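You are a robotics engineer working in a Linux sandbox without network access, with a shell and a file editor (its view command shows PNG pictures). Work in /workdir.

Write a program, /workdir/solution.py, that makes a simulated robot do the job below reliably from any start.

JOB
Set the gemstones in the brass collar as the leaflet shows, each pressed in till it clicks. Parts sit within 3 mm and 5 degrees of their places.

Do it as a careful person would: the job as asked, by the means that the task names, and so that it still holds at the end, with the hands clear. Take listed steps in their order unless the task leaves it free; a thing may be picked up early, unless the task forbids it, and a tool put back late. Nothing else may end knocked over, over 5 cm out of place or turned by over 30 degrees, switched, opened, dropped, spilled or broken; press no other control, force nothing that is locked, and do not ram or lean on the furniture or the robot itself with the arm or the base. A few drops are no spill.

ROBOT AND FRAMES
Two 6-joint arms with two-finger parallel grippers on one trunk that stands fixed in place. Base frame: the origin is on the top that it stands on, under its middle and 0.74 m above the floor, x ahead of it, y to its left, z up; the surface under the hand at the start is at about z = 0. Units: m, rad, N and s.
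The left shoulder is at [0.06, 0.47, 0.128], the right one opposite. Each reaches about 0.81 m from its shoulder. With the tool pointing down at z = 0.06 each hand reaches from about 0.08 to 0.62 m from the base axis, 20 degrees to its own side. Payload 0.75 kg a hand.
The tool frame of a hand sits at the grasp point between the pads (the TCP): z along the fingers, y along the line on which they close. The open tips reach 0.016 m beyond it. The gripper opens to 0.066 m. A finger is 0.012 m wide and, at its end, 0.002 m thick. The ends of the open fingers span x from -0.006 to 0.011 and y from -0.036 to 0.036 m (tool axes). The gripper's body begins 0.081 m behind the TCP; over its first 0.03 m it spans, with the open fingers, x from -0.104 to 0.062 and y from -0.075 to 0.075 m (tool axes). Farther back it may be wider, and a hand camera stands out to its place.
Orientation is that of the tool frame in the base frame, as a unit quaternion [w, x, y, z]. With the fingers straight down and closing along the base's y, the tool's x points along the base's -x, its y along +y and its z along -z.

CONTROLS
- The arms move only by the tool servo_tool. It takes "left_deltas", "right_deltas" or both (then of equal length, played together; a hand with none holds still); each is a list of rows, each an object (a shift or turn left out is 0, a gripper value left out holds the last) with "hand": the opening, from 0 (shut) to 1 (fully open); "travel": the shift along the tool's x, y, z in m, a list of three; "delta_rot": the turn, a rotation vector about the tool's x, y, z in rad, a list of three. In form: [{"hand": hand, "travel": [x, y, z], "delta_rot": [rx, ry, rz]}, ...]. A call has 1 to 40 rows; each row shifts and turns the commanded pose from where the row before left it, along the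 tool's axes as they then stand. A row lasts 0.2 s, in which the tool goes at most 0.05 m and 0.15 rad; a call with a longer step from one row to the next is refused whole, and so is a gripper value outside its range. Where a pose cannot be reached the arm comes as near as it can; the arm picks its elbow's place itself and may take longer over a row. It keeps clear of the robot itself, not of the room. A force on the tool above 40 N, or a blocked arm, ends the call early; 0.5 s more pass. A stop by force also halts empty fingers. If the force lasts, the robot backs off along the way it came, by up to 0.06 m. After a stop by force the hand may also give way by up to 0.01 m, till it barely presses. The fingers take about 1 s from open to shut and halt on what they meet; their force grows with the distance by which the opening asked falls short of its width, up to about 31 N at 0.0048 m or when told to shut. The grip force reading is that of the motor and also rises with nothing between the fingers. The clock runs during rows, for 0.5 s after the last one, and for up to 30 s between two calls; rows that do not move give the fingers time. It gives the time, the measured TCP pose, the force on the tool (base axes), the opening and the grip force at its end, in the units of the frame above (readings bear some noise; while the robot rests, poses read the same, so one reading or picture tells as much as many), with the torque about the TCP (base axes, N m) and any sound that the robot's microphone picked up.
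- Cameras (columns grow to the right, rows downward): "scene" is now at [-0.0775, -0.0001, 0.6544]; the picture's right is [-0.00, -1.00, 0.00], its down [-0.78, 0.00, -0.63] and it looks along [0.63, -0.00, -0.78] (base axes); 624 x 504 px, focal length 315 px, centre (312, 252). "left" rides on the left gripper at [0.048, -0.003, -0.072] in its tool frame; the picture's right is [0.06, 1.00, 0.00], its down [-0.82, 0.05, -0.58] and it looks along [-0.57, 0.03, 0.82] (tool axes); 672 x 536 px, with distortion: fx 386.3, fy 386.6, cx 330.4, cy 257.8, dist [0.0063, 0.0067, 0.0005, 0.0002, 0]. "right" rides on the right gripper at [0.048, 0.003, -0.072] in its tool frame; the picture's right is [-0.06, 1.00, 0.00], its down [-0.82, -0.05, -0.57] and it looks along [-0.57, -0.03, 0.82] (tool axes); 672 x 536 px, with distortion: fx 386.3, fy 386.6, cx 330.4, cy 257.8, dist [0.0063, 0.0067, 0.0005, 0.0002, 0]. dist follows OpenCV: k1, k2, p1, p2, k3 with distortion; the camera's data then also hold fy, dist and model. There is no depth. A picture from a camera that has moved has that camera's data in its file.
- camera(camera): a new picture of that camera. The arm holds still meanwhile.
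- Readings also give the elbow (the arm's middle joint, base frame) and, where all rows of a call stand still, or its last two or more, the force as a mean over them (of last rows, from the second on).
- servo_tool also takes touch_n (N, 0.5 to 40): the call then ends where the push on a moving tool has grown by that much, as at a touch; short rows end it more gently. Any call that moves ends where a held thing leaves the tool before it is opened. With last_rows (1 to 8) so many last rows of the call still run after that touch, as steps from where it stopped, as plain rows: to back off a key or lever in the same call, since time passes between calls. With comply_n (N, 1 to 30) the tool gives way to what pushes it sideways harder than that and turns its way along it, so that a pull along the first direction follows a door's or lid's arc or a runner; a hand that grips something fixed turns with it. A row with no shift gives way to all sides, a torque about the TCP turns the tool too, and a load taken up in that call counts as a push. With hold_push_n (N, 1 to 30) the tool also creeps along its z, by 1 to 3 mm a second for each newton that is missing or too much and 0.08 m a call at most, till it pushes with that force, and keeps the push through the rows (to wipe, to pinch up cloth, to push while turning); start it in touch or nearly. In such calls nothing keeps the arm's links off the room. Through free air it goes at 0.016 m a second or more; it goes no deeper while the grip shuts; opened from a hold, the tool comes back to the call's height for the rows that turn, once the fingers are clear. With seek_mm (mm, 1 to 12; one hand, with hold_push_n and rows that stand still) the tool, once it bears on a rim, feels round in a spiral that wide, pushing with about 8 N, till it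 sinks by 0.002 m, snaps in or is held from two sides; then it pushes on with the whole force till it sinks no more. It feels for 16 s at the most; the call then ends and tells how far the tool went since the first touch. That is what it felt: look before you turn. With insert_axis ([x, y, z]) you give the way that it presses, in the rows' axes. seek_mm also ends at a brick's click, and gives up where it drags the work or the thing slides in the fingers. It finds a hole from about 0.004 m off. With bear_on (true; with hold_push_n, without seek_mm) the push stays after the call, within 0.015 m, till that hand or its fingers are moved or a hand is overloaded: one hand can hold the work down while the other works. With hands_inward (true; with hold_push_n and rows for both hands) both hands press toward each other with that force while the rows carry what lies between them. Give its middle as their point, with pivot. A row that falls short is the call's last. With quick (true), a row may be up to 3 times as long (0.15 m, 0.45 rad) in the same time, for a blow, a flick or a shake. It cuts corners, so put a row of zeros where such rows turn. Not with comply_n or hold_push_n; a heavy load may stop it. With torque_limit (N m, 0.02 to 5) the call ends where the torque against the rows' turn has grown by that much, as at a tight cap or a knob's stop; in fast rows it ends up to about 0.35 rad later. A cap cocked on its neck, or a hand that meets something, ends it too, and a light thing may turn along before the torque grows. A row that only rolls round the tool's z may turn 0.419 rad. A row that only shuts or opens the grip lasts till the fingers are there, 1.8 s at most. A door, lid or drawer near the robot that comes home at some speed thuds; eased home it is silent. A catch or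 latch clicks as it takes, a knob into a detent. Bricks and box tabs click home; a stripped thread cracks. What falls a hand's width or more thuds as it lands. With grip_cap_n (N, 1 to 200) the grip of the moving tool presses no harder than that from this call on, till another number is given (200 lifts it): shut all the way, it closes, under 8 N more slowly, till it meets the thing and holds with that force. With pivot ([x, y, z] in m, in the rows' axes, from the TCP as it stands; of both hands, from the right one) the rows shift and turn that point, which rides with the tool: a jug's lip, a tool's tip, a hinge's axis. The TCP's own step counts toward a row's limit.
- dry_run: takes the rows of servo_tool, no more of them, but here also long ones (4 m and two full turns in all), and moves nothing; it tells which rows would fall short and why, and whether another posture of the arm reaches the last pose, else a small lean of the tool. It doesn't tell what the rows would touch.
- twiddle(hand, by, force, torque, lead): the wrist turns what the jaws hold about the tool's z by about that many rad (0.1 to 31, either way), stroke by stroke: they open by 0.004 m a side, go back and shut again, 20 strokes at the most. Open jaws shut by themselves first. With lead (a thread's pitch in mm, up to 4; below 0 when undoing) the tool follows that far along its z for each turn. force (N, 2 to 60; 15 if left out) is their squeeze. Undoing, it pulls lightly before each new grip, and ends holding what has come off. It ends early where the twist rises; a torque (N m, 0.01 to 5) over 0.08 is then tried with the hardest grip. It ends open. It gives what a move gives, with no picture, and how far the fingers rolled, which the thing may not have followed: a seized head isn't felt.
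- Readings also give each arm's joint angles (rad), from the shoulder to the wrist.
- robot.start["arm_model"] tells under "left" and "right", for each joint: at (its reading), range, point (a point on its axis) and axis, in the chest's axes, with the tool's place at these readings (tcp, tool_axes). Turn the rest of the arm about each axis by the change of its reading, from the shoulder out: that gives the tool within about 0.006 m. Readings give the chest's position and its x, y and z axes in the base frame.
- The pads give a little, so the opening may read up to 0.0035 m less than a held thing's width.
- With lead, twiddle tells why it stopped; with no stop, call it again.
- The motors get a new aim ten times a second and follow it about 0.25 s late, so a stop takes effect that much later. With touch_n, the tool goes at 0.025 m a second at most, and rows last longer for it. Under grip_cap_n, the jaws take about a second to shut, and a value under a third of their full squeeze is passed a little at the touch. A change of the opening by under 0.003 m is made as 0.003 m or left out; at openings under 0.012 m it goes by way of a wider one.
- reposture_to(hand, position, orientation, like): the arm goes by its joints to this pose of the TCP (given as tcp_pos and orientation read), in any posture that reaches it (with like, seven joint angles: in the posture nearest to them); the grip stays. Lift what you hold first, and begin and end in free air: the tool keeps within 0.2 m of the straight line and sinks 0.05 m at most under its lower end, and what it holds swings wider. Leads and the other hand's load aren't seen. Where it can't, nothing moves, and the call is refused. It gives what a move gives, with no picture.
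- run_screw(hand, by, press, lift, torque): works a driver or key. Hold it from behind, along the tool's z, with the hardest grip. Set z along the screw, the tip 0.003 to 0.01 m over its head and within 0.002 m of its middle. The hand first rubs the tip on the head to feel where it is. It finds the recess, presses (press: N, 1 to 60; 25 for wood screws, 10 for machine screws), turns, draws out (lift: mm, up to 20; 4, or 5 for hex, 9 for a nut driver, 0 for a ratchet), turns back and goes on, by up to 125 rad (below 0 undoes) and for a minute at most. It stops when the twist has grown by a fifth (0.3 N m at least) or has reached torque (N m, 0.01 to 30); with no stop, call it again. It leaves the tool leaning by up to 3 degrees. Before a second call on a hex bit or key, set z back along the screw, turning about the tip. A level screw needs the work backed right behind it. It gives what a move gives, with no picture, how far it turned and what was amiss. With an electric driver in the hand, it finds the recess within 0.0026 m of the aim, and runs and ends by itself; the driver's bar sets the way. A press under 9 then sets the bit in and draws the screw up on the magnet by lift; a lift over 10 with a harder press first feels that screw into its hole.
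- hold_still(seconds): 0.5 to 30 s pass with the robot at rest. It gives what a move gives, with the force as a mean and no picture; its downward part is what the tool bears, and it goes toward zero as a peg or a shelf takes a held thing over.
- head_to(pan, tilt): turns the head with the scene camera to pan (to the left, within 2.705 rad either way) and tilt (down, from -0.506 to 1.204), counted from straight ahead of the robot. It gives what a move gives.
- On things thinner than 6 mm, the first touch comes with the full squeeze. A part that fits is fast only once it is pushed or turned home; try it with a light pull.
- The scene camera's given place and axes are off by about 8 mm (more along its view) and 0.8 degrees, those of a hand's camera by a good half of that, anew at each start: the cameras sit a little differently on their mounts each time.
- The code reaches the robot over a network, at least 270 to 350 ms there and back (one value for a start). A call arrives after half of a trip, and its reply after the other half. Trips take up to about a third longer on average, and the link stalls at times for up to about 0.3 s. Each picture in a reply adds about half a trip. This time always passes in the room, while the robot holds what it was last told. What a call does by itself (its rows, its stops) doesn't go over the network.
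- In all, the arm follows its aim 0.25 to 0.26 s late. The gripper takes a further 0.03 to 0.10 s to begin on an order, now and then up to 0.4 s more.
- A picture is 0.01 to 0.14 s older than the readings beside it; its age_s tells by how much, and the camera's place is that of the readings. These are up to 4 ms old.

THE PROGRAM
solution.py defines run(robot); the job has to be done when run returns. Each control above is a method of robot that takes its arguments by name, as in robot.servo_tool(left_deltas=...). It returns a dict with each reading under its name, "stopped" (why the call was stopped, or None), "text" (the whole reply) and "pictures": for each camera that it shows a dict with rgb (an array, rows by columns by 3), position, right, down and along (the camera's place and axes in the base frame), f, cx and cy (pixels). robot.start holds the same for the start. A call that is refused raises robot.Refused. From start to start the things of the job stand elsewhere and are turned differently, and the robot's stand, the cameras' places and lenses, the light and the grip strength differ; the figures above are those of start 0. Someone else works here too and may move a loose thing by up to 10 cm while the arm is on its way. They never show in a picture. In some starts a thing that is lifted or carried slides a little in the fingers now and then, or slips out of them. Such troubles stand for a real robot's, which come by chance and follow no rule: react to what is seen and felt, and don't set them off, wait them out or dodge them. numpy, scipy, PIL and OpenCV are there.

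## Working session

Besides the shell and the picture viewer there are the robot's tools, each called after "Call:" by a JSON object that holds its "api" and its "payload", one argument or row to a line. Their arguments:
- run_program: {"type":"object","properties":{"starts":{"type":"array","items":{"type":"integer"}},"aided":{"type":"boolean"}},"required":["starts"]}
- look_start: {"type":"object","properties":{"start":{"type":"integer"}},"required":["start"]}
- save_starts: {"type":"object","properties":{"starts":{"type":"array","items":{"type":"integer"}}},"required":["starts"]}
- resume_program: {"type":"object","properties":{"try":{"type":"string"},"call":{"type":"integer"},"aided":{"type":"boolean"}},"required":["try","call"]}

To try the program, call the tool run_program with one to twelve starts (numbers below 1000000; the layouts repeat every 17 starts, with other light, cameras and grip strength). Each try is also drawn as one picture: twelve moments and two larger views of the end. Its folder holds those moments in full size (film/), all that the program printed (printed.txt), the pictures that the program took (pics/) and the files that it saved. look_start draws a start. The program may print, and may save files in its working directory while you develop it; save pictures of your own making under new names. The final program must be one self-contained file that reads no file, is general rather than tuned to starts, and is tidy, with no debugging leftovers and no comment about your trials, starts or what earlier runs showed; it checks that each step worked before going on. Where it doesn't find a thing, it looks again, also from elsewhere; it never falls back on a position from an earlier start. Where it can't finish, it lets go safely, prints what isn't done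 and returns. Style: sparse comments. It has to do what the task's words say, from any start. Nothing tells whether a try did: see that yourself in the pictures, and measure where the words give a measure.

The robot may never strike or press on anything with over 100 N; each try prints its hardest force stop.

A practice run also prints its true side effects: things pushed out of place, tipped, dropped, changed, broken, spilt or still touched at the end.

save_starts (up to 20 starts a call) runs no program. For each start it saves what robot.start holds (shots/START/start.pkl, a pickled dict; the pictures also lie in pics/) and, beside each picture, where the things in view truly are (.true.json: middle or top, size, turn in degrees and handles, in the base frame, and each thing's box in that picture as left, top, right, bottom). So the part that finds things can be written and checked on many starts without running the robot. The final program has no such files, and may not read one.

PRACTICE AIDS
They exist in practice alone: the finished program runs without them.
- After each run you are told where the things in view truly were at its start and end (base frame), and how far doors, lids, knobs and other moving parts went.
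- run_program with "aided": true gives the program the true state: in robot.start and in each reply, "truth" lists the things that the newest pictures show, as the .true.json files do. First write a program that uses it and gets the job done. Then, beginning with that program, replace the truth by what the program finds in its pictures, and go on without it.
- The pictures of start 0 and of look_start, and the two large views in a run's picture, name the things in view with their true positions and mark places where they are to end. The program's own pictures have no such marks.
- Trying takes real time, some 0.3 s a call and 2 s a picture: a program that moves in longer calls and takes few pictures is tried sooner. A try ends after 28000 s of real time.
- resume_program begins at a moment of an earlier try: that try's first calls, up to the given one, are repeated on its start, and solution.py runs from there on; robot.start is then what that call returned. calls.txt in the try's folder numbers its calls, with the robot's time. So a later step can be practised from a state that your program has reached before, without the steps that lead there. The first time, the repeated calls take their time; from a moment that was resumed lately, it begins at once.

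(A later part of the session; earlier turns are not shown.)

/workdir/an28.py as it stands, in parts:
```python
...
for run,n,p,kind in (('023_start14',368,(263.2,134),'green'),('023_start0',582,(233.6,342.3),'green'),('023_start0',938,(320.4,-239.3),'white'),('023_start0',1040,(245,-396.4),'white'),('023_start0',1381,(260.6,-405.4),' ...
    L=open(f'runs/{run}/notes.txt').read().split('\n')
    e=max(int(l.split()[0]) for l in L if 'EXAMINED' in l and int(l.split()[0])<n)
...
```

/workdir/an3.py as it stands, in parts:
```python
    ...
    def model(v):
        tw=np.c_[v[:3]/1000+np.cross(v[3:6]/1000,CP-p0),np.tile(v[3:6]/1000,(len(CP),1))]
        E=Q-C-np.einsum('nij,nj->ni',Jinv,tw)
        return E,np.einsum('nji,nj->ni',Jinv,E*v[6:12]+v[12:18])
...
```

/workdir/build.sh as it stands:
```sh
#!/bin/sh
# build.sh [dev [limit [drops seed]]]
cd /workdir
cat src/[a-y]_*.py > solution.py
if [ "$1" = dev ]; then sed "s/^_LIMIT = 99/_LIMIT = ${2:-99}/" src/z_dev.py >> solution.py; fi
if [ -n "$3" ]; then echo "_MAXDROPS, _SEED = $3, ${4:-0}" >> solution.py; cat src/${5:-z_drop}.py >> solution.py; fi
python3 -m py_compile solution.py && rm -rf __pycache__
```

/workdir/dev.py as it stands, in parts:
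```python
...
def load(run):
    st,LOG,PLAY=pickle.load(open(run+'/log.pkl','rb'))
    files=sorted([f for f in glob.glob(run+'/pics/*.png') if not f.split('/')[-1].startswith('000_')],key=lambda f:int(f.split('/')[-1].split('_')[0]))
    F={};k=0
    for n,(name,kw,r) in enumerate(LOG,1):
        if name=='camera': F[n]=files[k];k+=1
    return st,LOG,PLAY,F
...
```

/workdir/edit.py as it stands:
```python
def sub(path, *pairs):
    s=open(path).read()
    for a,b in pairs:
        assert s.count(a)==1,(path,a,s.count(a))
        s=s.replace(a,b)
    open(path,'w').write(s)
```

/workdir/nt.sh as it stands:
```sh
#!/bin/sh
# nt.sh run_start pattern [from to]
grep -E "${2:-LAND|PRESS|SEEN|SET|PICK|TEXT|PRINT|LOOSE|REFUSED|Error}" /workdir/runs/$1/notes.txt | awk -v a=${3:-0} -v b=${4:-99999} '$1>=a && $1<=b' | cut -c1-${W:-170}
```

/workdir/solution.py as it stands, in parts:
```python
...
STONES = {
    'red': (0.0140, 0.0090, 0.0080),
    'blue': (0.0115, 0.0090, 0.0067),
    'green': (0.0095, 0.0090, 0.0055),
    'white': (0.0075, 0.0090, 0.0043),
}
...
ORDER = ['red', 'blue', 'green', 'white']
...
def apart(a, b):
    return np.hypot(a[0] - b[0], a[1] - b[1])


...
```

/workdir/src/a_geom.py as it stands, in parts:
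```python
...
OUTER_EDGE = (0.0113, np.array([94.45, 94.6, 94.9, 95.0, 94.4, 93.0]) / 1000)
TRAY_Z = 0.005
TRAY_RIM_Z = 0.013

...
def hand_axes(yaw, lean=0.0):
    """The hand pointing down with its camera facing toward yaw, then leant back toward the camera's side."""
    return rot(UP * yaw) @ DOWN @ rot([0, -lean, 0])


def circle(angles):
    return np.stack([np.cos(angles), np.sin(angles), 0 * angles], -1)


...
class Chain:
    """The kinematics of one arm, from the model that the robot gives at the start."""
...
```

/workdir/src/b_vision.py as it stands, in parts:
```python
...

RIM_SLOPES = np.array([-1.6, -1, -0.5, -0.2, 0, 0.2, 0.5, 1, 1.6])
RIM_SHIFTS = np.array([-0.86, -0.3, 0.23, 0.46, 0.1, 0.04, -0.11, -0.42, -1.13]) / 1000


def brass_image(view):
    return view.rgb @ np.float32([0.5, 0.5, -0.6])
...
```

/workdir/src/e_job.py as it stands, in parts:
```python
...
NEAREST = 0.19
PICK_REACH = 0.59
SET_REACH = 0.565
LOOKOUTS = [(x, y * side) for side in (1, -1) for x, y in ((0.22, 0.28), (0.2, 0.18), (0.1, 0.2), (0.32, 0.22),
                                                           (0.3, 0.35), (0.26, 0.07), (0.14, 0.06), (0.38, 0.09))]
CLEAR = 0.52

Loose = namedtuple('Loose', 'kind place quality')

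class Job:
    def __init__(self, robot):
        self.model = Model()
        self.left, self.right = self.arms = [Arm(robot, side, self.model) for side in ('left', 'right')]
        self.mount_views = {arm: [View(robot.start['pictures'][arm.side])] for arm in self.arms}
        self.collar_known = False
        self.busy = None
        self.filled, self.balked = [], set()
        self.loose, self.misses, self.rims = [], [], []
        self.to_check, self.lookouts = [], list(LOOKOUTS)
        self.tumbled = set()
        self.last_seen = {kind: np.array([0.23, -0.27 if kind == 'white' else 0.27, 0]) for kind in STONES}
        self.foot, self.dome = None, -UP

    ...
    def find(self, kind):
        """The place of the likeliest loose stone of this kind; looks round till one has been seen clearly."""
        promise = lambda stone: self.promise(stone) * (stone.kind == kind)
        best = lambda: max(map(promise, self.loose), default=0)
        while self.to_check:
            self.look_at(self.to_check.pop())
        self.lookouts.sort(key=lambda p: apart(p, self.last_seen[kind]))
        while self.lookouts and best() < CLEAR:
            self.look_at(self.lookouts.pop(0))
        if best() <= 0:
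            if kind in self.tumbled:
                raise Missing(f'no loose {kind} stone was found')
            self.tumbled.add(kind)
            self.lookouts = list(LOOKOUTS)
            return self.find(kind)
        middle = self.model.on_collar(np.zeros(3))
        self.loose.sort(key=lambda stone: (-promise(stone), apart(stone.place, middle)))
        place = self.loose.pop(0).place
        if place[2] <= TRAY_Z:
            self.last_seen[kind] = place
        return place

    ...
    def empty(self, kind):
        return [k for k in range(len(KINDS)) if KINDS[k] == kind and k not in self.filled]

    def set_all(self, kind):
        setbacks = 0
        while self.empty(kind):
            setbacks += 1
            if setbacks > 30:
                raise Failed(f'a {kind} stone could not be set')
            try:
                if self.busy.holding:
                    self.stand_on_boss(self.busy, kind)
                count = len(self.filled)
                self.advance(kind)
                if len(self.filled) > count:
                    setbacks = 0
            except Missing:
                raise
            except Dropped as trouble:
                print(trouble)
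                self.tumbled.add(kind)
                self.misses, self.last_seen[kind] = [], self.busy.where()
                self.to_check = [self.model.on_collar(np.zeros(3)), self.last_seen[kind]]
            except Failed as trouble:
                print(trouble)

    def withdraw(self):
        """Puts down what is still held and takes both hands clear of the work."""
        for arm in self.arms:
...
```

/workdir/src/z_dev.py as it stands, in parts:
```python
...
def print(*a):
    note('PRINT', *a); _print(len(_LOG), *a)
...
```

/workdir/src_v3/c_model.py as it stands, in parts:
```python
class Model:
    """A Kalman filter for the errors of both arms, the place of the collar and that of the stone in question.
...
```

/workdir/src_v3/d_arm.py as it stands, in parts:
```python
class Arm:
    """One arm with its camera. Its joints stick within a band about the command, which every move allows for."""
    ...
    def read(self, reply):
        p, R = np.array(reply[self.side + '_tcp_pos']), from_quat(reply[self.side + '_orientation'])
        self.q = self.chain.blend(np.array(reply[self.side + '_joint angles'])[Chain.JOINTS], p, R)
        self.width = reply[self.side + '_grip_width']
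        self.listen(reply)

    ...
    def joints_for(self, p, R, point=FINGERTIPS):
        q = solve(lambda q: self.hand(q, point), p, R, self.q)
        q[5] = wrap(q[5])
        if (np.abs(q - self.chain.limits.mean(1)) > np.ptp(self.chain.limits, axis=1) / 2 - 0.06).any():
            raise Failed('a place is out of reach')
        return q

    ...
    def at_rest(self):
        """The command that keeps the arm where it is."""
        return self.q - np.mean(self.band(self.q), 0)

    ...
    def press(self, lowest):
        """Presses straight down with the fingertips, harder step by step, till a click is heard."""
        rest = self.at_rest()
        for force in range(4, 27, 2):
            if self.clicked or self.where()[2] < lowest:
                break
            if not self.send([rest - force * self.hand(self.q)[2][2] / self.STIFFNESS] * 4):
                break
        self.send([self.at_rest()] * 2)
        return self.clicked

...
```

```bash
cd /workdir; W=190 ./nt.sh 024_start29 'PRINT|TEXT|EXAMINED|FORCED|PICK|BOSS|LEVEL| lower' 255 300;  W=190 ./nt.sh 024_start29 'PRINT|TEXT|EXAMINED|FORCED|PICK|BOSS|LEVEL| lower' 640 800; python3 - <<'EOF'
import pickle,numpy as np
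st,LOG,PLAY=pickle.load(open('/workdir/runs/024_start29/log.pkl','rb'))
print(np.round(st['arm_model']['left']['range'],2).tolist())
last=None
for n,(a,k,r) in enumerate(LOG,1):
    for x in r.get('truth') or []:
        if x['name'].startswith('large') and (last is None or np.abs(np.subtract(x['centre'],last)).max()>0.0015): print(n,x['centre'],x.get('tilt')); last=x['centre']
for n in (762,764): print(LOG[n-1][2].get('left_joint angles'),LOG[n-1][2].get('left_tcp_pos'))
EOF
```

```text
 263 EXAMINED blue [360.26, 234.98, 5.0] [361.03, 237.19, 5.0] tilt 90.39 az -94.15 truth ([0.356, 0.235, 0.017], 90)
 263 PICK left blue [361.03, 237.19, 5.0]
 268 LEVEL 14.64 True 16.47
 271    lower True dz 0.17
 272 PICKED [4.48, -0.01, 13.04]
 278    lower False dz 5.75
 280 BOSS blue lean 0.87 dome [-1.0, -0.0, 0.01]
 291 EXAMINED blue [344.46, 37.57, 21.75] [341.65, 50.89, 21.79] tilt 0.0 az 0.0 truth ([0.335, 0.049, 0.03], 0)
 291 PICK right blue [341.65, 50.89, 21.79]
 292 PRINT a place is out of reach
 645    lower False dz 4.63
 652    lower False dz 4.79
 657    TEXT None ['heard: snap']
 668 PRINT no green stone is where one seemed to be
 677 EXAMINED green [409.78, 296.44, 5.0] [410.36, 297.99, 5.0] tilt 168.85 az -95.07 truth ([0.404, 0.296, 0.013], 166)
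 677 PICK left green [410.36, 297.99, 5.0]
 682 LEVEL 16.07 True 14.58
 687    lower False dz 7.1
 687 PRINT the fingers did not close well on a green stone
 697 EXAMINED green [411.78, 295.3, 0.0] [410.45, 297.87, 5.0] tilt 168.85 az -95.07 truth ([0.404, 0.296, 0.013], 166)
 697 PICK left green [410.45, 297.87, 5.0]
 702 LEVEL 18.92 True 19.51
 707    lower False dz 2.86
 708 PICKED [-1.49, 0.24, 11.61]
 713 FORCED at [343.82, 37.79, 62.79]
 713 PRINT forced drop
 728 EXAMINED green [336.14, 65.14, 21.96] [337.76, 65.36, 21.97] tilt 89.67 az -69.01 truth ([0.331, 0.062, 0.032], 89)
 728 PICK left green [337.76, 65.36, 21.97]
 733 LEVEL 32.06 True 31.5
 736    lower True dz -2.18
 743    lower True dz 0.34
 744 PICKED [5.22, -1.75, 13.11]
 750    lower False dz 5.52
 752 BOSS green lean 0.87 dome [-0.92, 0.39, -0.01]
 763 EXAMINED green [343.91, 37.87, 21.92] [341.28, 47.61, 21.91] tilt 0.0 az 0.0 truth ([0.334, 0.046, 0.029], 0)
 763 PICK right green [341.28, 47.61, 21.91]
 764 PRINT a place is out of reach
 780 EXAMINED green [339.59, 47.42, 21.91] [341.37, 47.74, 21.91] tilt 0.0 az 0.0 truth ([0.334, 0.046, 0.029], 0)
 780 PICK right green [341.37, 47.74, 21.91]
 781 PRINT a place is out of reach
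 797 EXAMINED green [339.49, 47.37, 21.91] [341.35, 47.77, 21.91] tilt 0.0 az 0.0 truth ([0.334, 0.046, 0.029], 0)
 797 PICK right green [341.35, 47.77, 21.91]
 798 PRINT a place is out of reach
[[-3.05, 3.05], [-1.82, 1.22], [0.0, 0.0], [0.03, 3.11], [-3.05, 3.05], [-1.83, 2.2], [-3.05, 3.05]]
1 [0.3, 0.251, 0.006] 0
505 [0.306, 0.25, 0.006] 0
506 [0.309, 0.244, 0.009] 2
[0.747, -0.281, 0.0, 2.183, -0.021, 1.262, 0.021] [0.2482, 0.3009, 0.1353]
[0.747, -0.281, 0.0, 2.183, -0.021, 1.262, 0.021] [0.2482, 0.3009, 0.1354]
```

```bash
cd /workdir && cat > an29.py <<'EOF'
from dev import *
for run in ('024_start29','024_start0'):
    st,LOG,PLAY=pickle.load(open(f'runs/{run}/log.pkl','rb'))
    L=[l for l in open(f'runs/{run}/notes.txt') if 'LEARNT' in l]
    for l in L:
        side=l.split()[2];e=np.array(eval(l[l.index('['):l.index(']')+1]))/1000
        a=Arm.__new__(Arm);a.side=side;a.model=Model();a.model.x[Model.ARM[side]]=e;a.chain=Chain(st,side);a.shoulder=a.chain.points[0];a.read=None
        a.q=np.array(st[side+'_joint angles'])[Chain.JOINTS];s=1 if side=='left' else -1
        out=[]
        for z in (0.01,0.03,0.067,0.1,0.19):
            for r in np.arange(0.45,0.66,0.002):
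                try: q=a.joints_for(np.r_[(a.shoulder+r*circle(np.array(-s*1.07)))[:2],z],hand_axes(-s*1.07))
                except Failed: break
            out.append((z,round(r,3)))
        print(run,side,out,q.round(2))
EOF
python3 an29.py | sed 's/np.float64//g'
```

```text
024_start29 right [(0.01, (0.596)), (0.03, (0.592)), (0.067, (0.584)), (0.1, (0.574)), (0.19, (0.536))] [ 1.08  0.82  0.35 -0.01  2.01 -0.01]
024_start29 left [(0.01, (0.596)), (0.03, (0.592)), (0.067, (0.584)), (0.1, (0.574)), (0.19, (0.536))] [ 1.08  0.83  0.34 -0.02  2.   -0.02]
024_start0 right [(0.01, (0.596)), (0.03, (0.592)), (0.067, (0.584)), (0.1, (0.574)), (0.19, (0.536))] [ 1.07  0.83  0.34 -0.01  2.01  0.03]
024_start0 left [(0.01, (0.596)), (0.03, (0.594)), (0.067, (0.584)), (0.1, (0.574)), (0.19, (0.538))] [ 1.1   0.87  0.26 -0.06  1.99 -0.04]
```

```bash
cd /workdir && python3 - <<'EOF'
from edit import sub
sub('src/e_job.py',("PICK_REACH = 0.59\n","PICK_REACH = 0.577\n"))
sub('src/b_vision.py',("""RIM_SLOPES = np.array([-1.6, -1, -0.5, -0.2, 0, 0.2, 0.5, 1, 1.6])
RIM_SHIFTS = np.array([-0.86, -0.3, 0.23, 0.46, 0.1, 0.04, -0.11, -0.42, -1.13]) / 1000


""",""))
sub('src/a_geom.py',("""TRAY_Z = 0.005
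""","""# A socket's rim is rounded, so its edge shows farther out or in with the slope of the line of sight.
RIM_SLOPES = np.array([-1.6, -1, -0.5, -0.2, 0, 0.2, 0.5, 1, 1.6])
RIM_SHIFTS = np.array([-0.86, -0.3, 0.23, 0.46, 0.1, 0.04, -0.11, -0.42, -1.13]) / 1000
TRAY_Z = 0.005
"""))
EOF
./build.sh dev && tail -3 solution.py
```

```text
        _print('calls', len(_LOG), 'set', sum(' SET ' in x for x in _OUT))
        open('notes.txt', 'w').write('\n'.join(_OUT) + '\n')
        pickle.dump((robot.start, _LOG, _PLAY), open('log.pkl', 'wb'))
```

Call:
{"api": "run_program", "payload": {
  "starts": [101,102,103,104,105,106]
}}

```text
start 101: the program ran to its end; ended at 1055 s after 529 calls; force stops 0; side effects: none; picture: runs/025_start101/film.png
truly, at the start (base frame, m): red gemstone middle [0.252, 0.308, 0.014], turned -92.0 degrees; white gemstone middle [0.216, -0.166, 0.012], turned -124.0 degrees; white gemstone middle [0.174, -0.229, 0.012], turned -124.0 degrees; blue gemstone middle [0.308, 0.25, 0.013], turned -92.0 degrees; blue gemstone middle [0.196, 0.362, 0.013], turned -92.0 degrees; white gemstone middle [0.255, -0.206, 0.012], turned -124.0 degrees; white gemstone middle [0.214, -0.268, 0.012], turned -124.0 degrees; green gemstone middle [0.312, 0.357, 0.012], turned -92.0 degrees; green gemstone middle [0.192, 0.255, 0.012], turned -92.0 degrees; white gemstone middle [0.295, -0.246, 0.012], turned -124.0 degrees; white gemstone middle [0.254, -0.308, 0.012], turned -124.0 degrees; green gemstone middle [0.25, 0.252, 0.012], turned -92.0 degrees; green gemstone middle [0.254, 0.363, 0.012], turned -92.0 degrees; leaflet middle [0.551, 0.244, 0.133], turned -107.0 degrees; large stone tray middle [0.252, 0.308,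 0.006], turned -92.0 degrees; brass collar middle [0.263, 0.01, 0.024], turned -90.0 degrees
truly, at the end (base frame, m): red gemstone middle [0.203, 0.01, 0.03], turned -142.0 degrees; white gemstone middle [0.208, -0.018, 0.028], turned -79.0 degrees; blue gemstone middle [0.223, 0.061, 0.029], turned -178.0 degrees; blue gemstone middle [0.222, -0.041, 0.029], turned -106.0 degrees; white gemstone middle [0.243, 0.078, 0.028], turned 167.0 degrees; green gemstone middle [0.265, -0.066, 0.028], turned -32.0 degrees; green gemstone middle [0.314, 0.078, 0.028], turned 124.0 degrees; white gemstone middle [0.291, 0.086, 0.028], turned 143.0 degrees; green gemstone middle [0.266, 0.086, 0.028], turned 151.0 degrees; green gemstone middle [0.313, -0.059, 0.028], turned 11.0 degrees; large stone tray middle [0.252, 0.308, 0.006], turned -92.0 degrees; small stone tray middle [0.23, -0.243, 0.006], turned -124.0 degrees; leaflet middle [0.551, 0.244, 0.133], turned -107.0 degrees; brass collar middle [0.264, 0.01, 0.024], turned -91.0 degrees; leaflet middle [0.561, -0.215, 0.133], turned 90.0 degrees; jump ring wire spool middle [0.4, -0.72, 0.075], turned 180.0 degrees
calls 529 set 13

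start 102: the program ran to its end; ended at 1110 s after 544 calls; force stops 0; side effects: none; picture: runs/025_start102/film.png
truly, at the start (base frame, m): red gemstone middle [0.241, 0.261, 0.014], turned -76.0 degrees; white gemstone middle [0.249, -0.304, 0.012], turned -78.0 degrees; white gemstone middle [0.265, -0.377, 0.012], turned -78.0 degrees; blue gemstone middle [0.311, 0.222, 0.013], turned -76.0 degrees; blue gemstone middle [0.172, 0.297, 0.013], turned -76.0 degrees; white gemstone middle [0.305, -0.303, 0.012], turned -78.0 degrees; white gemstone middle [0.321, -0.376, 0.012], turned -78.0 degrees; green gemstone middle [0.284, 0.326, 0.012], turned -76.0 degrees; green gemstone middle [0.198, 0.194, 0.012], turned -76.0 degrees; white gemstone middle [0.361, -0.302, 0.012], turned -78.0 degrees; white gemstone middle [0.377, -0.375, 0.012], turned -78.0 degrees; green gemstone middle [0.255, 0.207, 0.012], turned -76.0 degrees; green gemstone middle [0.227, 0.315, 0.012], turned -76.0 degrees; brass collar middle [0.313, -0.04, 0.024], turned -90.0 degrees; leaflet middle [0.535, 0.206, 0.133], turned -90.0 degrees; large stone tray middle [0.241, 0.261, 0.006], turned -76.0 degrees
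truly, at the end (base frame, m): red gemstone middle [0.253, -0.039, 0.03], turned -115.0 degrees; white gemstone middle [0.258, -0.067, 0.028], turned -11.0 degrees; white gemstone middle [0.341, 0.036, 0.028], turned -165.0 degrees; blue gemstone middle [0.273, 0.012, 0.029], turned -157.0 degrees; blue gemstone middle [0.272, -0.09, 0.029], turned -11.0 degrees; green gemstone middle [0.315, -0.116, 0.028], turned 0.0 degrees; green gemstone middle [0.364, 0.028, 0.028], turned 147.0 degrees; white gemstone middle [0.292, -0.107, 0.028], turned 40.0 degrees; white gemstone middle [0.294, 0.028, 0.028], turned 117.0 degrees; green gemstone middle [0.317, 0.036, 0.028], turned 172.0 degrees; green gemstone middle [0.363, -0.109, 0.028], turned 48.0 degrees; large stone tray middle [0.241, 0.261, 0.006], turned -76.0 degrees; small stone tray middle [0.315, -0.347, 0.006], turned -78.0 degrees; brass collar middle [0.314, -0.04, 0.024], turned -91.0 degrees; leaflet middle [0.535, 0.206, 0.133], turned -90.0 degrees; leaflet middle [0.611, -0.265, 0.133], turned 90.0 degrees
calls 544 set 13

start 103: the program ran to its end; ended at 1069 s after 534 calls; force stops 0; side effects: none; picture: runs/025_start103/film.png
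truly, at the start (base frame, m): red gemstone middle [0.282, 0.233, 0.014], turned -74.0 degrees; blue gemstone middle [0.353, 0.196, 0.013], turned -74.0 degrees; blue gemstone middle [0.212, 0.267, 0.013], turned -74.0 degrees; white gemstone middle [0.286, -0.283, 0.012], turned -76.0 degrees; white gemstone middle [0.304, -0.356, 0.012], turned -76.0 degrees; green gemstone middle [0.323, 0.299, 0.012], turned -74.0 degrees; green gemstone middle [0.241, 0.164, 0.012], turned -74.0 degrees; white gemstone middle [0.342, -0.28, 0.012], turned -76.0 degrees; white gemstone middle [0.36, -0.353, 0.012], turned -76.0 degrees; green gemstone middle [0.297, 0.179, 0.012], turned -74.0 degrees; green gemstone middle [0.267, 0.286, 0.012], turned -74.0 degrees; brass collar middle [0.313, -0.04, 0.024], turned -90.0 degrees; large stone tray middle [0.282, 0.233, 0.006], turned -74.0 degrees; small stone tray middle [0.297, -0.327, 0.006], turned -76.0 degrees; leaflet middle [0.611, -0.265, 0.133], turned 90.0 degrees; leaflet middle [0.63, 0.206, 0.133], turned -81.0 degrees
truly, at the end (base frame, m): red gemstone middle [0.253, -0.039, 0.03], turned -116.0 degrees; white gemstone middle [0.293, 0.029, 0.028], turned 106.0 degrees; blue gemstone middle [0.273, 0.012, 0.029], turned -159.0 degrees; blue gemstone middle [0.272, -0.09, 0.029], turned -16.0 degrees; green gemstone middle [0.315, -0.115, 0.028], turned 2.0 degrees; green gemstone middle [0.317, 0.037, 0.028], turned -180.0 degrees; white gemstone middle [0.341, 0.037, 0.028], turned -174.0 degrees; green gemstone middle [0.364, 0.028, 0.028], turned 135.0 degrees; green gemstone middle [0.362, -0.108, 0.028], turned 47.0 degrees; small stone tray middle [0.297, -0.327, 0.006], turned -76.0 degrees;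 large stone tray middle [0.282, 0.233, 0.006], turned -74.0 degrees; brass collar middle [0.314, -0.039, 0.024], turned -91.0 degrees; leaflet middle [0.611, -0.265, 0.133], turned 90.0 degrees; leaflet middle [0.63, 0.206, 0.133], turned -81.0 degrees
calls 534 set 13

start 104: the program ran to its end; ended at 1079 s after 541 calls; force stops 0; side effects: none; picture: runs/025_start104/film.png
truly, at the start (base frame, m): red gemstone middle [0.234, 0.284, 0.014], turned -57.0 degrees; white gemstone middle [0.214, -0.217, 0.012], turned -79.0 degrees; white gemstone middle [0.229, -0.291, 0.012], turned -79.0 degrees; blue gemstone middle [0.312, 0.27, 0.013], turned -57.0 degrees; blue gemstone middle [0.157, 0.295, 0.013], turned -57.0 degrees; white gemstone middle [0.27, -0.217, 0.012], turned -79.0 degrees; white gemstone middle [0.285, -0.291, 0.012], turned -79.0 degrees; green gemstone middle [0.254, 0.359, 0.012], turned -57.0 degrees; green gemstone middle [0.215, 0.206, 0.012], turned -57.0 degrees; white gemstone middle [0.326, -0.217, 0.012], turned -79.0 degrees; white gemstone middle [0.341, -0.291, 0.012], turned -79.0 degrees; green gemstone middle [0.264, 0.237, 0.012], turned -57.0 degrees; green gemstone middle [0.204, 0.33, 0.012], turned -57.0 degrees; brass collar middle [0.313, 0.01, 0.024], turned -90.0 degrees; large stone tray middle [0.234, 0.284, 0.006], turned -57.0 degrees; small stone tray middle [0.279, -0.261, 0.006], turned -79.0 degrees
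truly, at the end (base frame, m): red gemstone middle [0.253, 0.009, 0.03], turned -100.0 degrees; white gemstone middle [0.258, -0.019, 0.028], turned -32.0 degrees; white gemstone middle [0.34, 0.085, 0.028], turned 169.0 degrees; blue gemstone middle [0.272, 0.06, 0.029], turned -146.0 degrees; blue gemstone middle [0.272, -0.042, 0.029], turned -49.0 degrees; white gemstone middle [0.292, -0.059, 0.028], turned 19.0 degrees; white gemstone middle [0.292, 0.077, 0.028], turned -144.0 degrees; green gemstone middle [0.363, -0.06, 0.028], turned 53.0 degrees; green gemstone middle [0.315, 0.085, 0.028], turned -163.0 degrees; white gemstone middle [0.339, -0.067, 0.028], turned 59.0 degrees; white gemstone middle [0.258, 0.037, 0.028], turned -41.0 degrees; green gemstone middle [0.363, 0.077, 0.028], turned 151.0 degrees; green gemstone middle [0.315, -0.067, 0.028], turned 31.0 degrees; large stone tray middle [0.234, 0.284, 0.006], turned -57.0 degrees; small stone tray middle [0.279, -0.261, 0.006], turned -79.0 degrees; brass collar middle [0.313, 0.009, 0.024], turned -90.0 degrees
calls 541 set 13

start 105: the program ran to its end; ended at 995 s after 501 calls; force stops 0; side effects: none; picture: runs/025_start105/film.png
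truly, at the start (base frame, m): red gemstone middle [0.237, 0.31, 0.014], turned -104.0 degrees; white gemstone middle [0.192, -0.183, 0.012], turned -91.0 degrees; white gemstone middle [0.192, -0.258, 0.012], turned -91.0 degrees; blue gemstone middle [0.28, 0.243, 0.013], turned -104.0 degrees; blue gemstone middle [0.194, 0.375, 0.013], turned -104.0 degrees; white gemstone middle [0.247, -0.195, 0.012], turned -91.0 degrees; white gemstone middle [0.247, -0.27, 0.012], turned -91.0 degrees; green gemstone middle [0.306, 0.347, 0.012], turned -104.0 degrees; green gemstone middle [0.168, 0.271, 0.012], turned -104.0 degrees; white gemstone middle [0.302, -0.206, 0.012], turned -91.0 degrees; white gemstone middle [0.302, -0.281, 0.012], turned -91.0 degrees; green gemstone middle [0.224, 0.256, 0.012], turned -104.0 degrees; green gemstone middle [0.251, 0.364, 0.012], turned -104.0 degrees; brass collar middle [0.213, 0.01, 0.024], turned -90.0 degrees; leaflet middle [0.511, -0.215, 0.133], turned 90.0 degrees; small stone tray middle [0.247, -0.24, 0.006], turned -91.0 degrees
truly, at the end (base frame, m): red gemstone middle [0.153, 0.01, 0.03], turned -151.0 degrees; white gemstone middle [0.239, -0.067, 0.028], turned 28.0 degrees; white gemstone middle [0.158, 0.038, 0.028], turned -77.0 degrees; blue gemstone middle [0.172, 0.061, 0.029], turned 174.0 degrees; blue gemstone middle [0.172, -0.041, 0.029], turned 58.0 degrees; white gemstone middle [0.192, -0.058, 0.028], turned -3.0 degrees; white gemstone middle [0.193, 0.077, 0.028], turned 79.0 degrees; green gemstone middle [0.215, -0.066, 0.028], turned -56.0 degrees; green gemstone middle [0.263, 0.078, 0.028], turned 114.0 degrees; white gemstone middle [0.158, -0.019, 0.028], turned -28.0 degrees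; white gemstone middle [0.24, 0.086, 0.028], turned -170.0 degrees; green gemstone middle [0.216, 0.085, 0.028], turned 141.0 degrees; green gemstone middle [0.263, -0.059, 0.028], turned 122.0 degrees; large stone tray middle [0.237, 0.31, 0.006], turned -104.0 degrees; small stone tray middle [0.247, -0.24, 0.006], turned -91.0 degrees; leaflet middle [0.511, -0.215, 0.133], turned 90.0 degrees
calls 501 set 13

start 106: the program ran to its end; ended at 1242 s after 626 calls; force stops 0; side effects: none; picture: runs/025_start106/film.png
truly, at the start (base frame, m): red gemstone middle [0.287, 0.266, 0.014], turned -105.0 degrees; white gemstone middle [0.213, -0.277, 0.012], turned -74.0 degrees; white gemstone middle [0.233, -0.349, 0.012], turned -74.0 degrees; blue gemstone middle [0.328, 0.198, 0.013], turned -105.0 degrees; blue gemstone middle [0.244, 0.331, 0.013], turned -105.0 degrees; white gemstone middle [0.269, -0.272, 0.012], turned -74.0 degrees; white gemstone middle [0.289, -0.345, 0.012], turned -74.0 degrees; green gemstone middle [0.356, 0.301, 0.012], turned -105.0 degrees; green gemstone middle [0.216, 0.228, 0.012], turned -105.0 degrees; white gemstone middle [0.325, -0.268, 0.012], turned -74.0 degrees; white gemstone middle [0.345, -0.34, 0.012], turned -74.0 degrees; green gemstone middle [0.272, 0.212, 0.012], turned -105.0 degrees; green gemstone middle [0.301, 0.319, 0.012], turned -105.0 degrees; brass collar middle [0.313, -0.04, 0.024], turned -90.0 degrees; large stone tray middle [0.287, 0.266, 0.006], turned -105.0 degrees; small stone tray middle [0.281, -0.316, 0.006], turned -74.0 degrees
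truly, at the end (base frame, m): red gemstone middle [0.253, -0.039, 0.03], turned -155.0 degrees; white gemstone middle [0.258, -0.067, 0.028], turned -15.0 degrees; white gemstone middle [0.341, 0.036, 0.028], turned -174.0 degrees; blue gemstone middle [0.273, 0.012, 0.029], turned 170.0 degrees; blue gemstone middle [0.271, -0.09, 0.029], turned -56.0 degrees; white gemstone middle [0.292, -0.107, 0.028], turned 30.0 degrees; white gemstone middle [0.293, 0.028, 0.028], turned 112.0 degrees; green gemstone middle [0.362, -0.109, 0.028], turned 8.0 degrees; green gemstone middle [0.364, 0.028, 0.028], turned 108.0 degrees; white gemstone middle [0.339, -0.116, 0.028], turned 70.0 degrees; white gemstone middle [0.259, -0.011, 0.028], turned -29.0 degrees; green gemstone middle [0.316, 0.036, 0.028], turned 139.0 degrees; green gemstone middle [0.315, -0.116, 0.028], turned -28.0 degrees; small stone tray middle [0.281, -0.316, 0.006], turned -74.0 degrees; large stone tray middle [0.287, 0.266, 0.006], turned -105.0 degrees; brass collar middle [0.314, -0.04, 0.024], turned -91.0 degrees
133 a blue stone is no longer where it was seen
calls 626 set 13
```

```bash
cd /workdir && for r in runs/025_*; do echo $r $(grep -c "heard: snap" $r/notes.txt) snaps, other: $(grep TEXT $r/notes.txt | grep -v "heard: snap" | cut -c1-120 | head -3) order: $(grep ' SET ' $r/notes.txt | awk '{printf "%s%s ",substr($4,1,1),$3}'); done; cat stats.py | head -30; python3 stats.py 025; ls runs/025_start103/film | head -20
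```

```text
runs/025_start101 13 snaps, other: order: r6 b8 b4 g10 g12 g2 g0 w3 w1 w5 w7 w9 w11
runs/025_start102 13 snaps, other: order: r6 b8 b4 g10 g12 g0 g2 w1 w3 w5 w7 w9 w11
runs/025_start103 13 snaps, other: order: r6 b8 b4 g10 g12 g0 g2 w3 w1 w5 w7 w9 w11
runs/025_start104 13 snaps, other: order: r6 b8 b4 g10 g12 g2 g0 w1 w3 w5 w7 w9 w11
runs/025_start105 13 snaps, other: order: r6 b8 b4 g10 g12 g2 g0 w1 w3 w5 w7 w9 w11
runs/025_start106 13 snaps, other: order: r6 b8 b4 g10 g12 g0 g2 w1 w3 w5 w7 w9 w11
import re,sys,glob,numpy as np
np.set_printoptions(suppress=True,linewidth=200,precision=2)
V=lambda s:np.array(eval(s))
for pat in sys.argv[1:]:
  for f in sorted(glob.glob(f'runs/{pat}*/notes.txt')):
    t=open(f).read()
    L=[(V(a),V(b),V(c)) for a,b,c in re.findall(r'LAND landed (\[.*?\]) stirred (\[.*?\]) foot (\[.*?\])',t)]
    if not L: print(f,'none');continue
    a,b,c=map(np.array,zip(*L))
    S=np.array([V(x) for x in re.findall(r'SEEN (\[.*?\])',t)])
    P=[(x=='True',int(n),float(h)) for x,n,h in re.findall(r'PRESS (\w+) calls (\d+) touch (\S+)',t)]
    pk=np.array([V(x) for x in re.findall(r'PICKED (\[.*?\])',t)])
    print(f.split('/')[1],'set',t.count(' SET '),'lands',len(L),'miss rms/max %.1f %.1f'%(np.sqrt((a[:,:2]**2).sum(1).mean()),np.linalg.norm(a[:,:2],axis=1).max()),'z %.1f..%.1f'%(b[:,2].min(),b[:,2].max()),
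      'seen max %.1f'%np.linalg.norm(S[:,:2],axis=1).max(),'press',max(p[1] for p in P if p[0]),'fail',sum(not p[0] for p in P),'touch %.1f..%.1f'%(min(p[2] for p in P),max(p[2] for p in P)),'pick x %.1f z %.1f..%.1f'%(np.abs(pk[:,0]).max(),pk[:,2].min(),pk[:,2].max()),'aimF',t.count('aim False'),'collarF',t.count('see_collar False'))
025_start101 set 13 lands 13 miss rms/max 0.7 1.3 z -2.8..-1.5 seen max 0.8 press 6 fail 0 touch 1.0..1.9 pick x 1.2 z 19.4..21.2 aimF 0 collarF 0
025_start102 set 13 lands 15 miss rms/max 0.8 2.0 z -3.5..1.0 seen max 1.2 press 7 fail 0 touch 0.6..1.9 pick x 1.9 z 19.6..22.1 aimF 0 collarF 0
025_start103 set 13 lands 13 miss rms/max 0.6 1.3 z -2.8..-1.0 seen max 0.8 press 6 fail 0 touch 1.2..2.0 pick x 1.7 z 19.6..21.1 aimF 0 collarF 0
025_start104 set 13 lands 13 miss rms/max 0.5 0.7 z -3.0..-1.2 seen max 0.9 press 9 fail 0 touch 0.8..2.0 pick x 2.0 z 19.6..22.4 aimF 0 collarF 0
025_start105 set 13 lands 16 miss rms/max 1.0 2.6 z -2.3..-0.5 seen max 1.1 press 6 fail 0 touch 0.8..2.1 pick x 1.9 z 19.2..21.1 aimF 0 collarF 0
025_start106 set 13 lands 13 miss rms/max 0.5 0.9 z -3.6..-1.2 seen max 1.1 press 6 fail 0 touch 0.6..2.1 pick x 2.0 z 19.7..21.5 aimF 0 collarF 0
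00_0s.png
01_40s.png
02_80s.png
03_119s.png
04_172s.png
05_244s.png
06_344s.png
07_481s.png
08_670s.png
09_787s.png
10_921s.png
11_1069s.png
```

View /workdir/runs/025_start103/film.png

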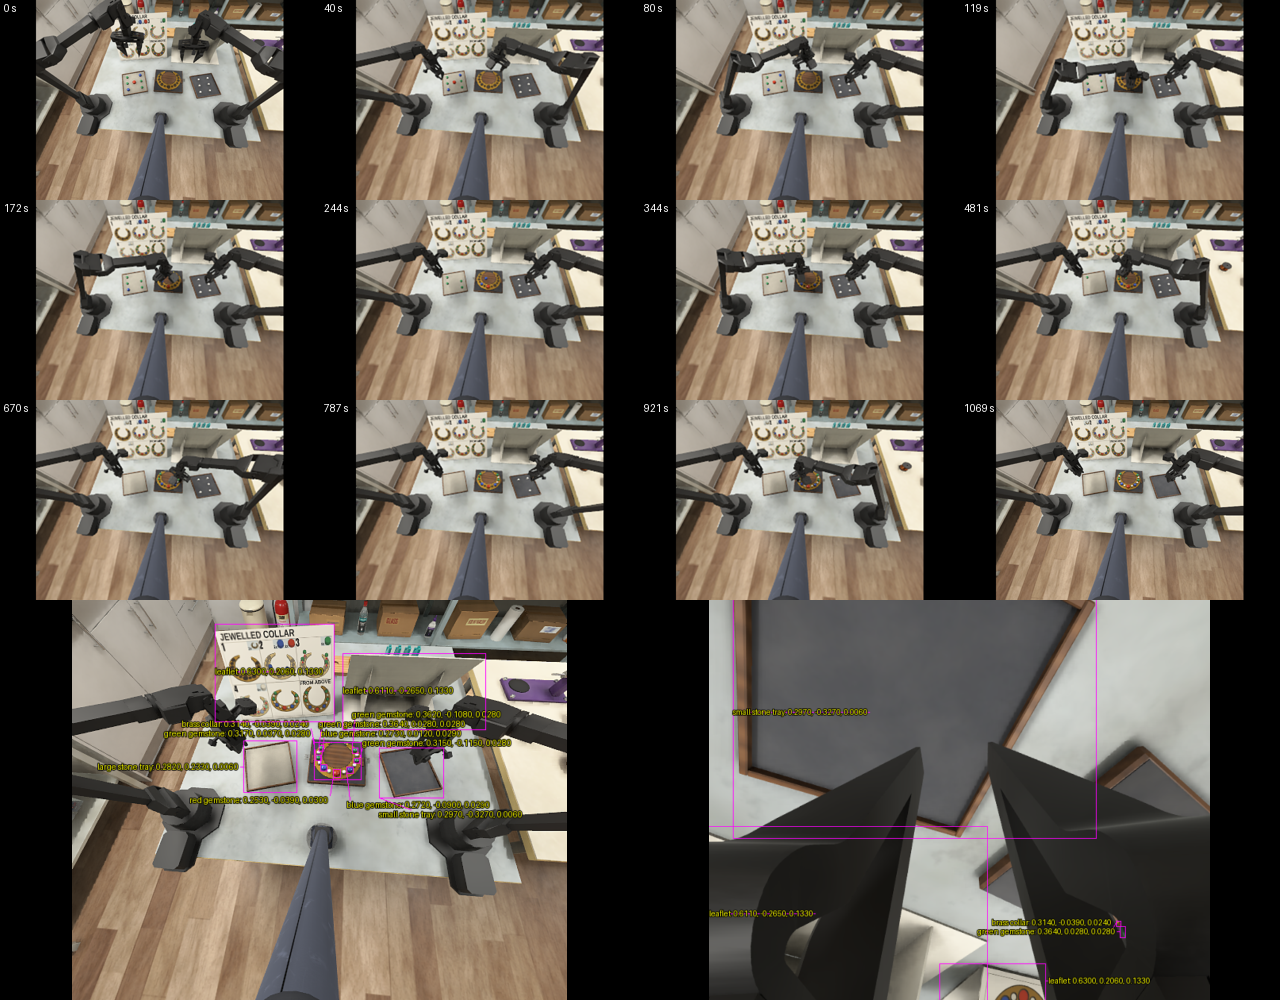

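```bash
cd /workdir && python3 - <<'EOF'
import cv2,numpy as np,glob
im=cv2.imread('runs/025_start103/film/11_1069s.png');print(im.shape)
h,w=im.shape[:2];s=w/495
a=im[int(15*s):int(125*s),int(130*s):int(275*s)];b=im[int(130*s):int(195*s),int(225*s):int(305*s)]
a=cv2.resize(a,(930,705),interpolation=cv2.INTER_CUBIC);b=cv2.resize(b,(560,455),interpolation=cv2.INTER_CUBIC)
cv2.imwrite('tmp/a.png',np.hstack([a,cv2.copyMakeBorder(b,0,250,0,0,0)]))
EOF
ls pics | head -20; ls tmp/*.png | head -30
```

```text
(400, 640, 3)
tmp/a.png
tmp/b.png
tmp/b1.png
tmp/b2.png
tmp/b3.png
tmp/c.png
tmp/grid0.png
tmp/grid1.png
```

View /workdir/tmp/a.png

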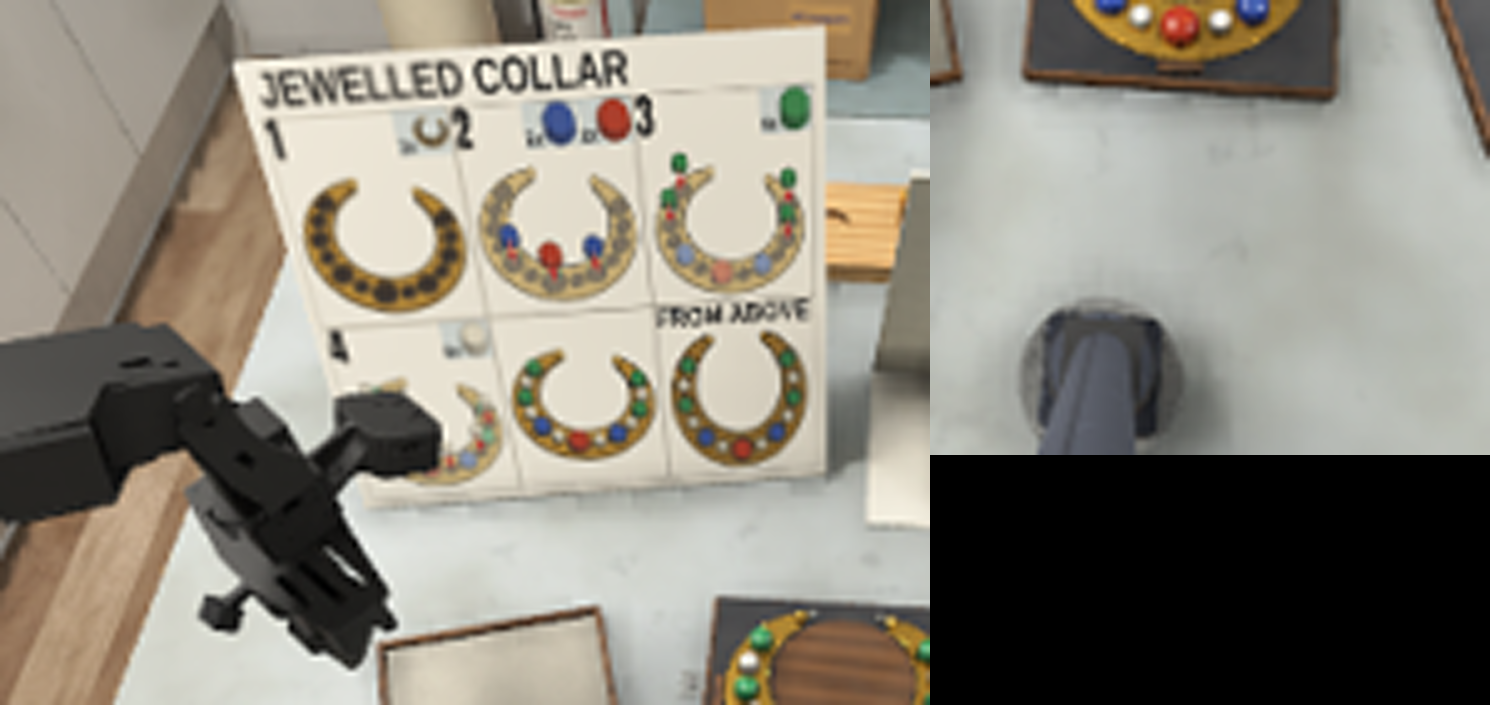

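```bash
cd /workdir && python3 - <<'EOF'
from edit import sub
sub('src/e_job.py',
("""LOOKOUTS = [(x, y * side) for side in (1, -1) for x, y in ((0.22, 0.28), (0.2, 0.18), (0.1, 0.2), (0.32, 0.22),
                                                           (0.3, 0.35), (0.26, 0.07), (0.14, 0.06), (0.38, 0.09))]
CLEAR = 0.52
""","""# Places from which the hands' cameras together cover the top.
LOOKOUTS = [(x, y * side) for x, y in ((0.22, 0.28), (0.2, 0.18), (0.32, 0.22), (0.1, 0.2), (0.3, 0.35),
                                       (0.26, 0.07), (0.14, 0.06), (0.38, 0.09)) for side in (1, -1)]
# From this quality on, a sighting counts as clear.
CLEAR = 0.52
"""),
("""        self.tumbled = set()
        self.last_seen = {kind: np.array([0.23, -0.27 if kind == 'white' else 0.27, 0]) for kind in STONES}
""","""        self.tumbled, self.last_seen = set(), {}
"""),
("""        self.lookouts.sort(key=lambda p: apart(p, self.last_seen[kind]))
""","""        if kind in self.last_seen:
            self.lookouts.sort(key=lambda p: apart(p, self.last_seen[kind]))
"""),
("""class Job:
""","""class Job:
    \"\"\"Stones are taken to stand upright, till one of their kind slips, balks or is missing: that kind is tumbled.\"\"\"

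"""),
("""        except Failed as trouble:
            print(trouble)
            print('not done:', ', '.join(f'{len(self.empty(kind))} {kind}' for kind in filter(self.empty, ORDER)),
                  'still to be set')
""","""        except (Failed, np.linalg.LinAlgError) as trouble:
            left = ', '.join(f'{len(self.empty(kind))} {kind}' for kind in filter(self.empty, ORDER))
            print(f'not done: {left} still to be set ({trouble})')
"""))
sub('src/d_arm.py',
("""        rest = self.at_rest()
        for force""","""        start = self.at_rest()
        for force"""),
("[rest - force *","[start - force *"))
EOF
./build.sh && wc -l solution.py && awk 'length>120' solution.py; python3 -m pyflakes solution.py 2>&1 | head; python3 - <<'EOF'
import re,ast
s=open('/workdir/solution.py').read()
t=ast.parse(s)
names=[n.name for n in ast.walk(t) if isinstance(n,(ast.FunctionDef,ast.ClassDef))]+[x.id for n in t.body if isinstance(n,ast.Assign) for x in n.targets if isinstance(x,ast.Name)]+[a.asname or a.name for n in t.body if isinstance(n,(ast.Import,ast.ImportFrom)) for a in n.names]+re.findall(r'self\.(\w+)',s)
print('used once:',sorted({n for n in names if len(re.findall(r'\b'+n+r'\b',s))<2}))
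print([l.strip() for l in s.split('\n') if '#' in l])
print(re.findall(r'open\(|pickle|truth|print\(.*',s))
EOF
sed -n '/^class Job/,/def see_collar/p' solution.py
```

```text
1283 solution.py
python3.13: No module named pyflakes
used once: ['least_squares']
['# Stones: radius, height of the straight wall, height of the dome.', '# The leaflet: stones from the middle socket to either end, and the order of its steps.', '# The collar, about its middle, with its gap toward +x.', "# A socket's rim is rounded, so its edge shows farther out or in with the slope of the line of sight.", '# The robot keeps four decimals of a row, so the remainder is carried into the next.', "# Places from which the hands' cameras together cover the top.", '# From this quality on, a sighting counts as clear.', '# The flat foot of a tipped stone may mirror the lamp at the second look.']
['print(trouble)', 'print(trouble)', "print(f'not done: {left} still to be set ({trouble})')"]
class Job:
    """Stones are taken to stand upright, till one of their kind slips, balks or is missing: that kind is tumbled."""

    def __init__(self, robot):
        self.model = Model()
        self.left, self.right = self.arms = [Arm(robot, side, self.model) for side in ('left', 'right')]
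        self.mount_views = {arm: [View(robot.start['pictures'][arm.side])] for arm in self.arms}
        self.collar_known = False
        self.busy = None
        self.filled, self.balked = [], set()
        self.loose, self.misses, self.rims = [], [], []
        self.to_check, self.lookouts = [], list(LOOKOUTS)
        self.tumbled, self.last_seen = set(), {}
        self.foot, self.dome = None, -UP

    def other(self, arm):
        return self.left if arm is self.right else self.right

    def travel(self, arm, p, yaw, opening=None):
        """Goes to a place by way of a height that clears the work."""
        p, at = np.array(p, float), arm.where()
        if at[2] < CARRY_Z - 0.012 and not arm.move(np.r_[at[:2], CARRY_Z]) and arm.holding:
            arm.grip(arm.width + 0.008)
            raise Failed('what the fingers held did not come up')
        arm.anchor()
        if not arm.move(np.r_[p[:2], max(p[2], CARRY_Z)], hand_axes(yaw), opening=opening):
            raise Failed('the arm was stopped on its way')

    def park(self, arm):
        self.travel(arm, [0.25, 0.3 * arm.sign, 0.12], -0.7 * arm.sign)

    def take_turn(self, arm):
        if self.busy is not arm:
            self.park(self.other(arm))
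            self.busy = arm

    def see_collar(self, arm, view, spread=(0.003, 0.02), reaches=(8, 5, 3, 2), least=25, also=()):
```

```bash
cd /workdir && sed -i '/from scipy.optimize import least_squares/d' src/a_geom.py && ./build.sh && cp solution.py sol_clean_v4.py && rm -rf src_v4 && cp -r src src_v4 && head -12 solution.py && tail -22 solution.py && md5sum solution.py
```

```text
"""Sets the gemstones in the brass collar, in the leaflet's order, and presses each one home."""
import copy
import re
from collections import namedtuple
from contextlib import suppress

import cv2
import numpy as np
from scipy.spatial.transform import Rotation

UP = np.array([0.0, 0.0, 1.0])
DOWN = np.diag([-1.0, 1.0, -1.0])
                if arm.holding:
                    self.stand_on_boss(arm, next(filter(self.empty, ORDER)))
            with suppress(Failed):
                if arm is self.busy:
                    self.park(arm)

    def run(self):
        try:
            for arm in self.arms:
                arm.anchor()
            for arm in (self.right, self.left):
                self.learn_arm(arm)
            for kind in ORDER:
                self.set_all(kind)
        except (Failed, np.linalg.LinAlgError) as trouble:
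            left = ', '.join(f'{len(self.empty(kind))} {kind}' for kind in filter(self.empty, ORDER))
            print(f'not done: {left} still to be set ({trouble})')
        self.withdraw()


def run(robot):
    Job(robot).run()
ec4516eb1d6eb4d3b10a8931465a8640  solution.py
```

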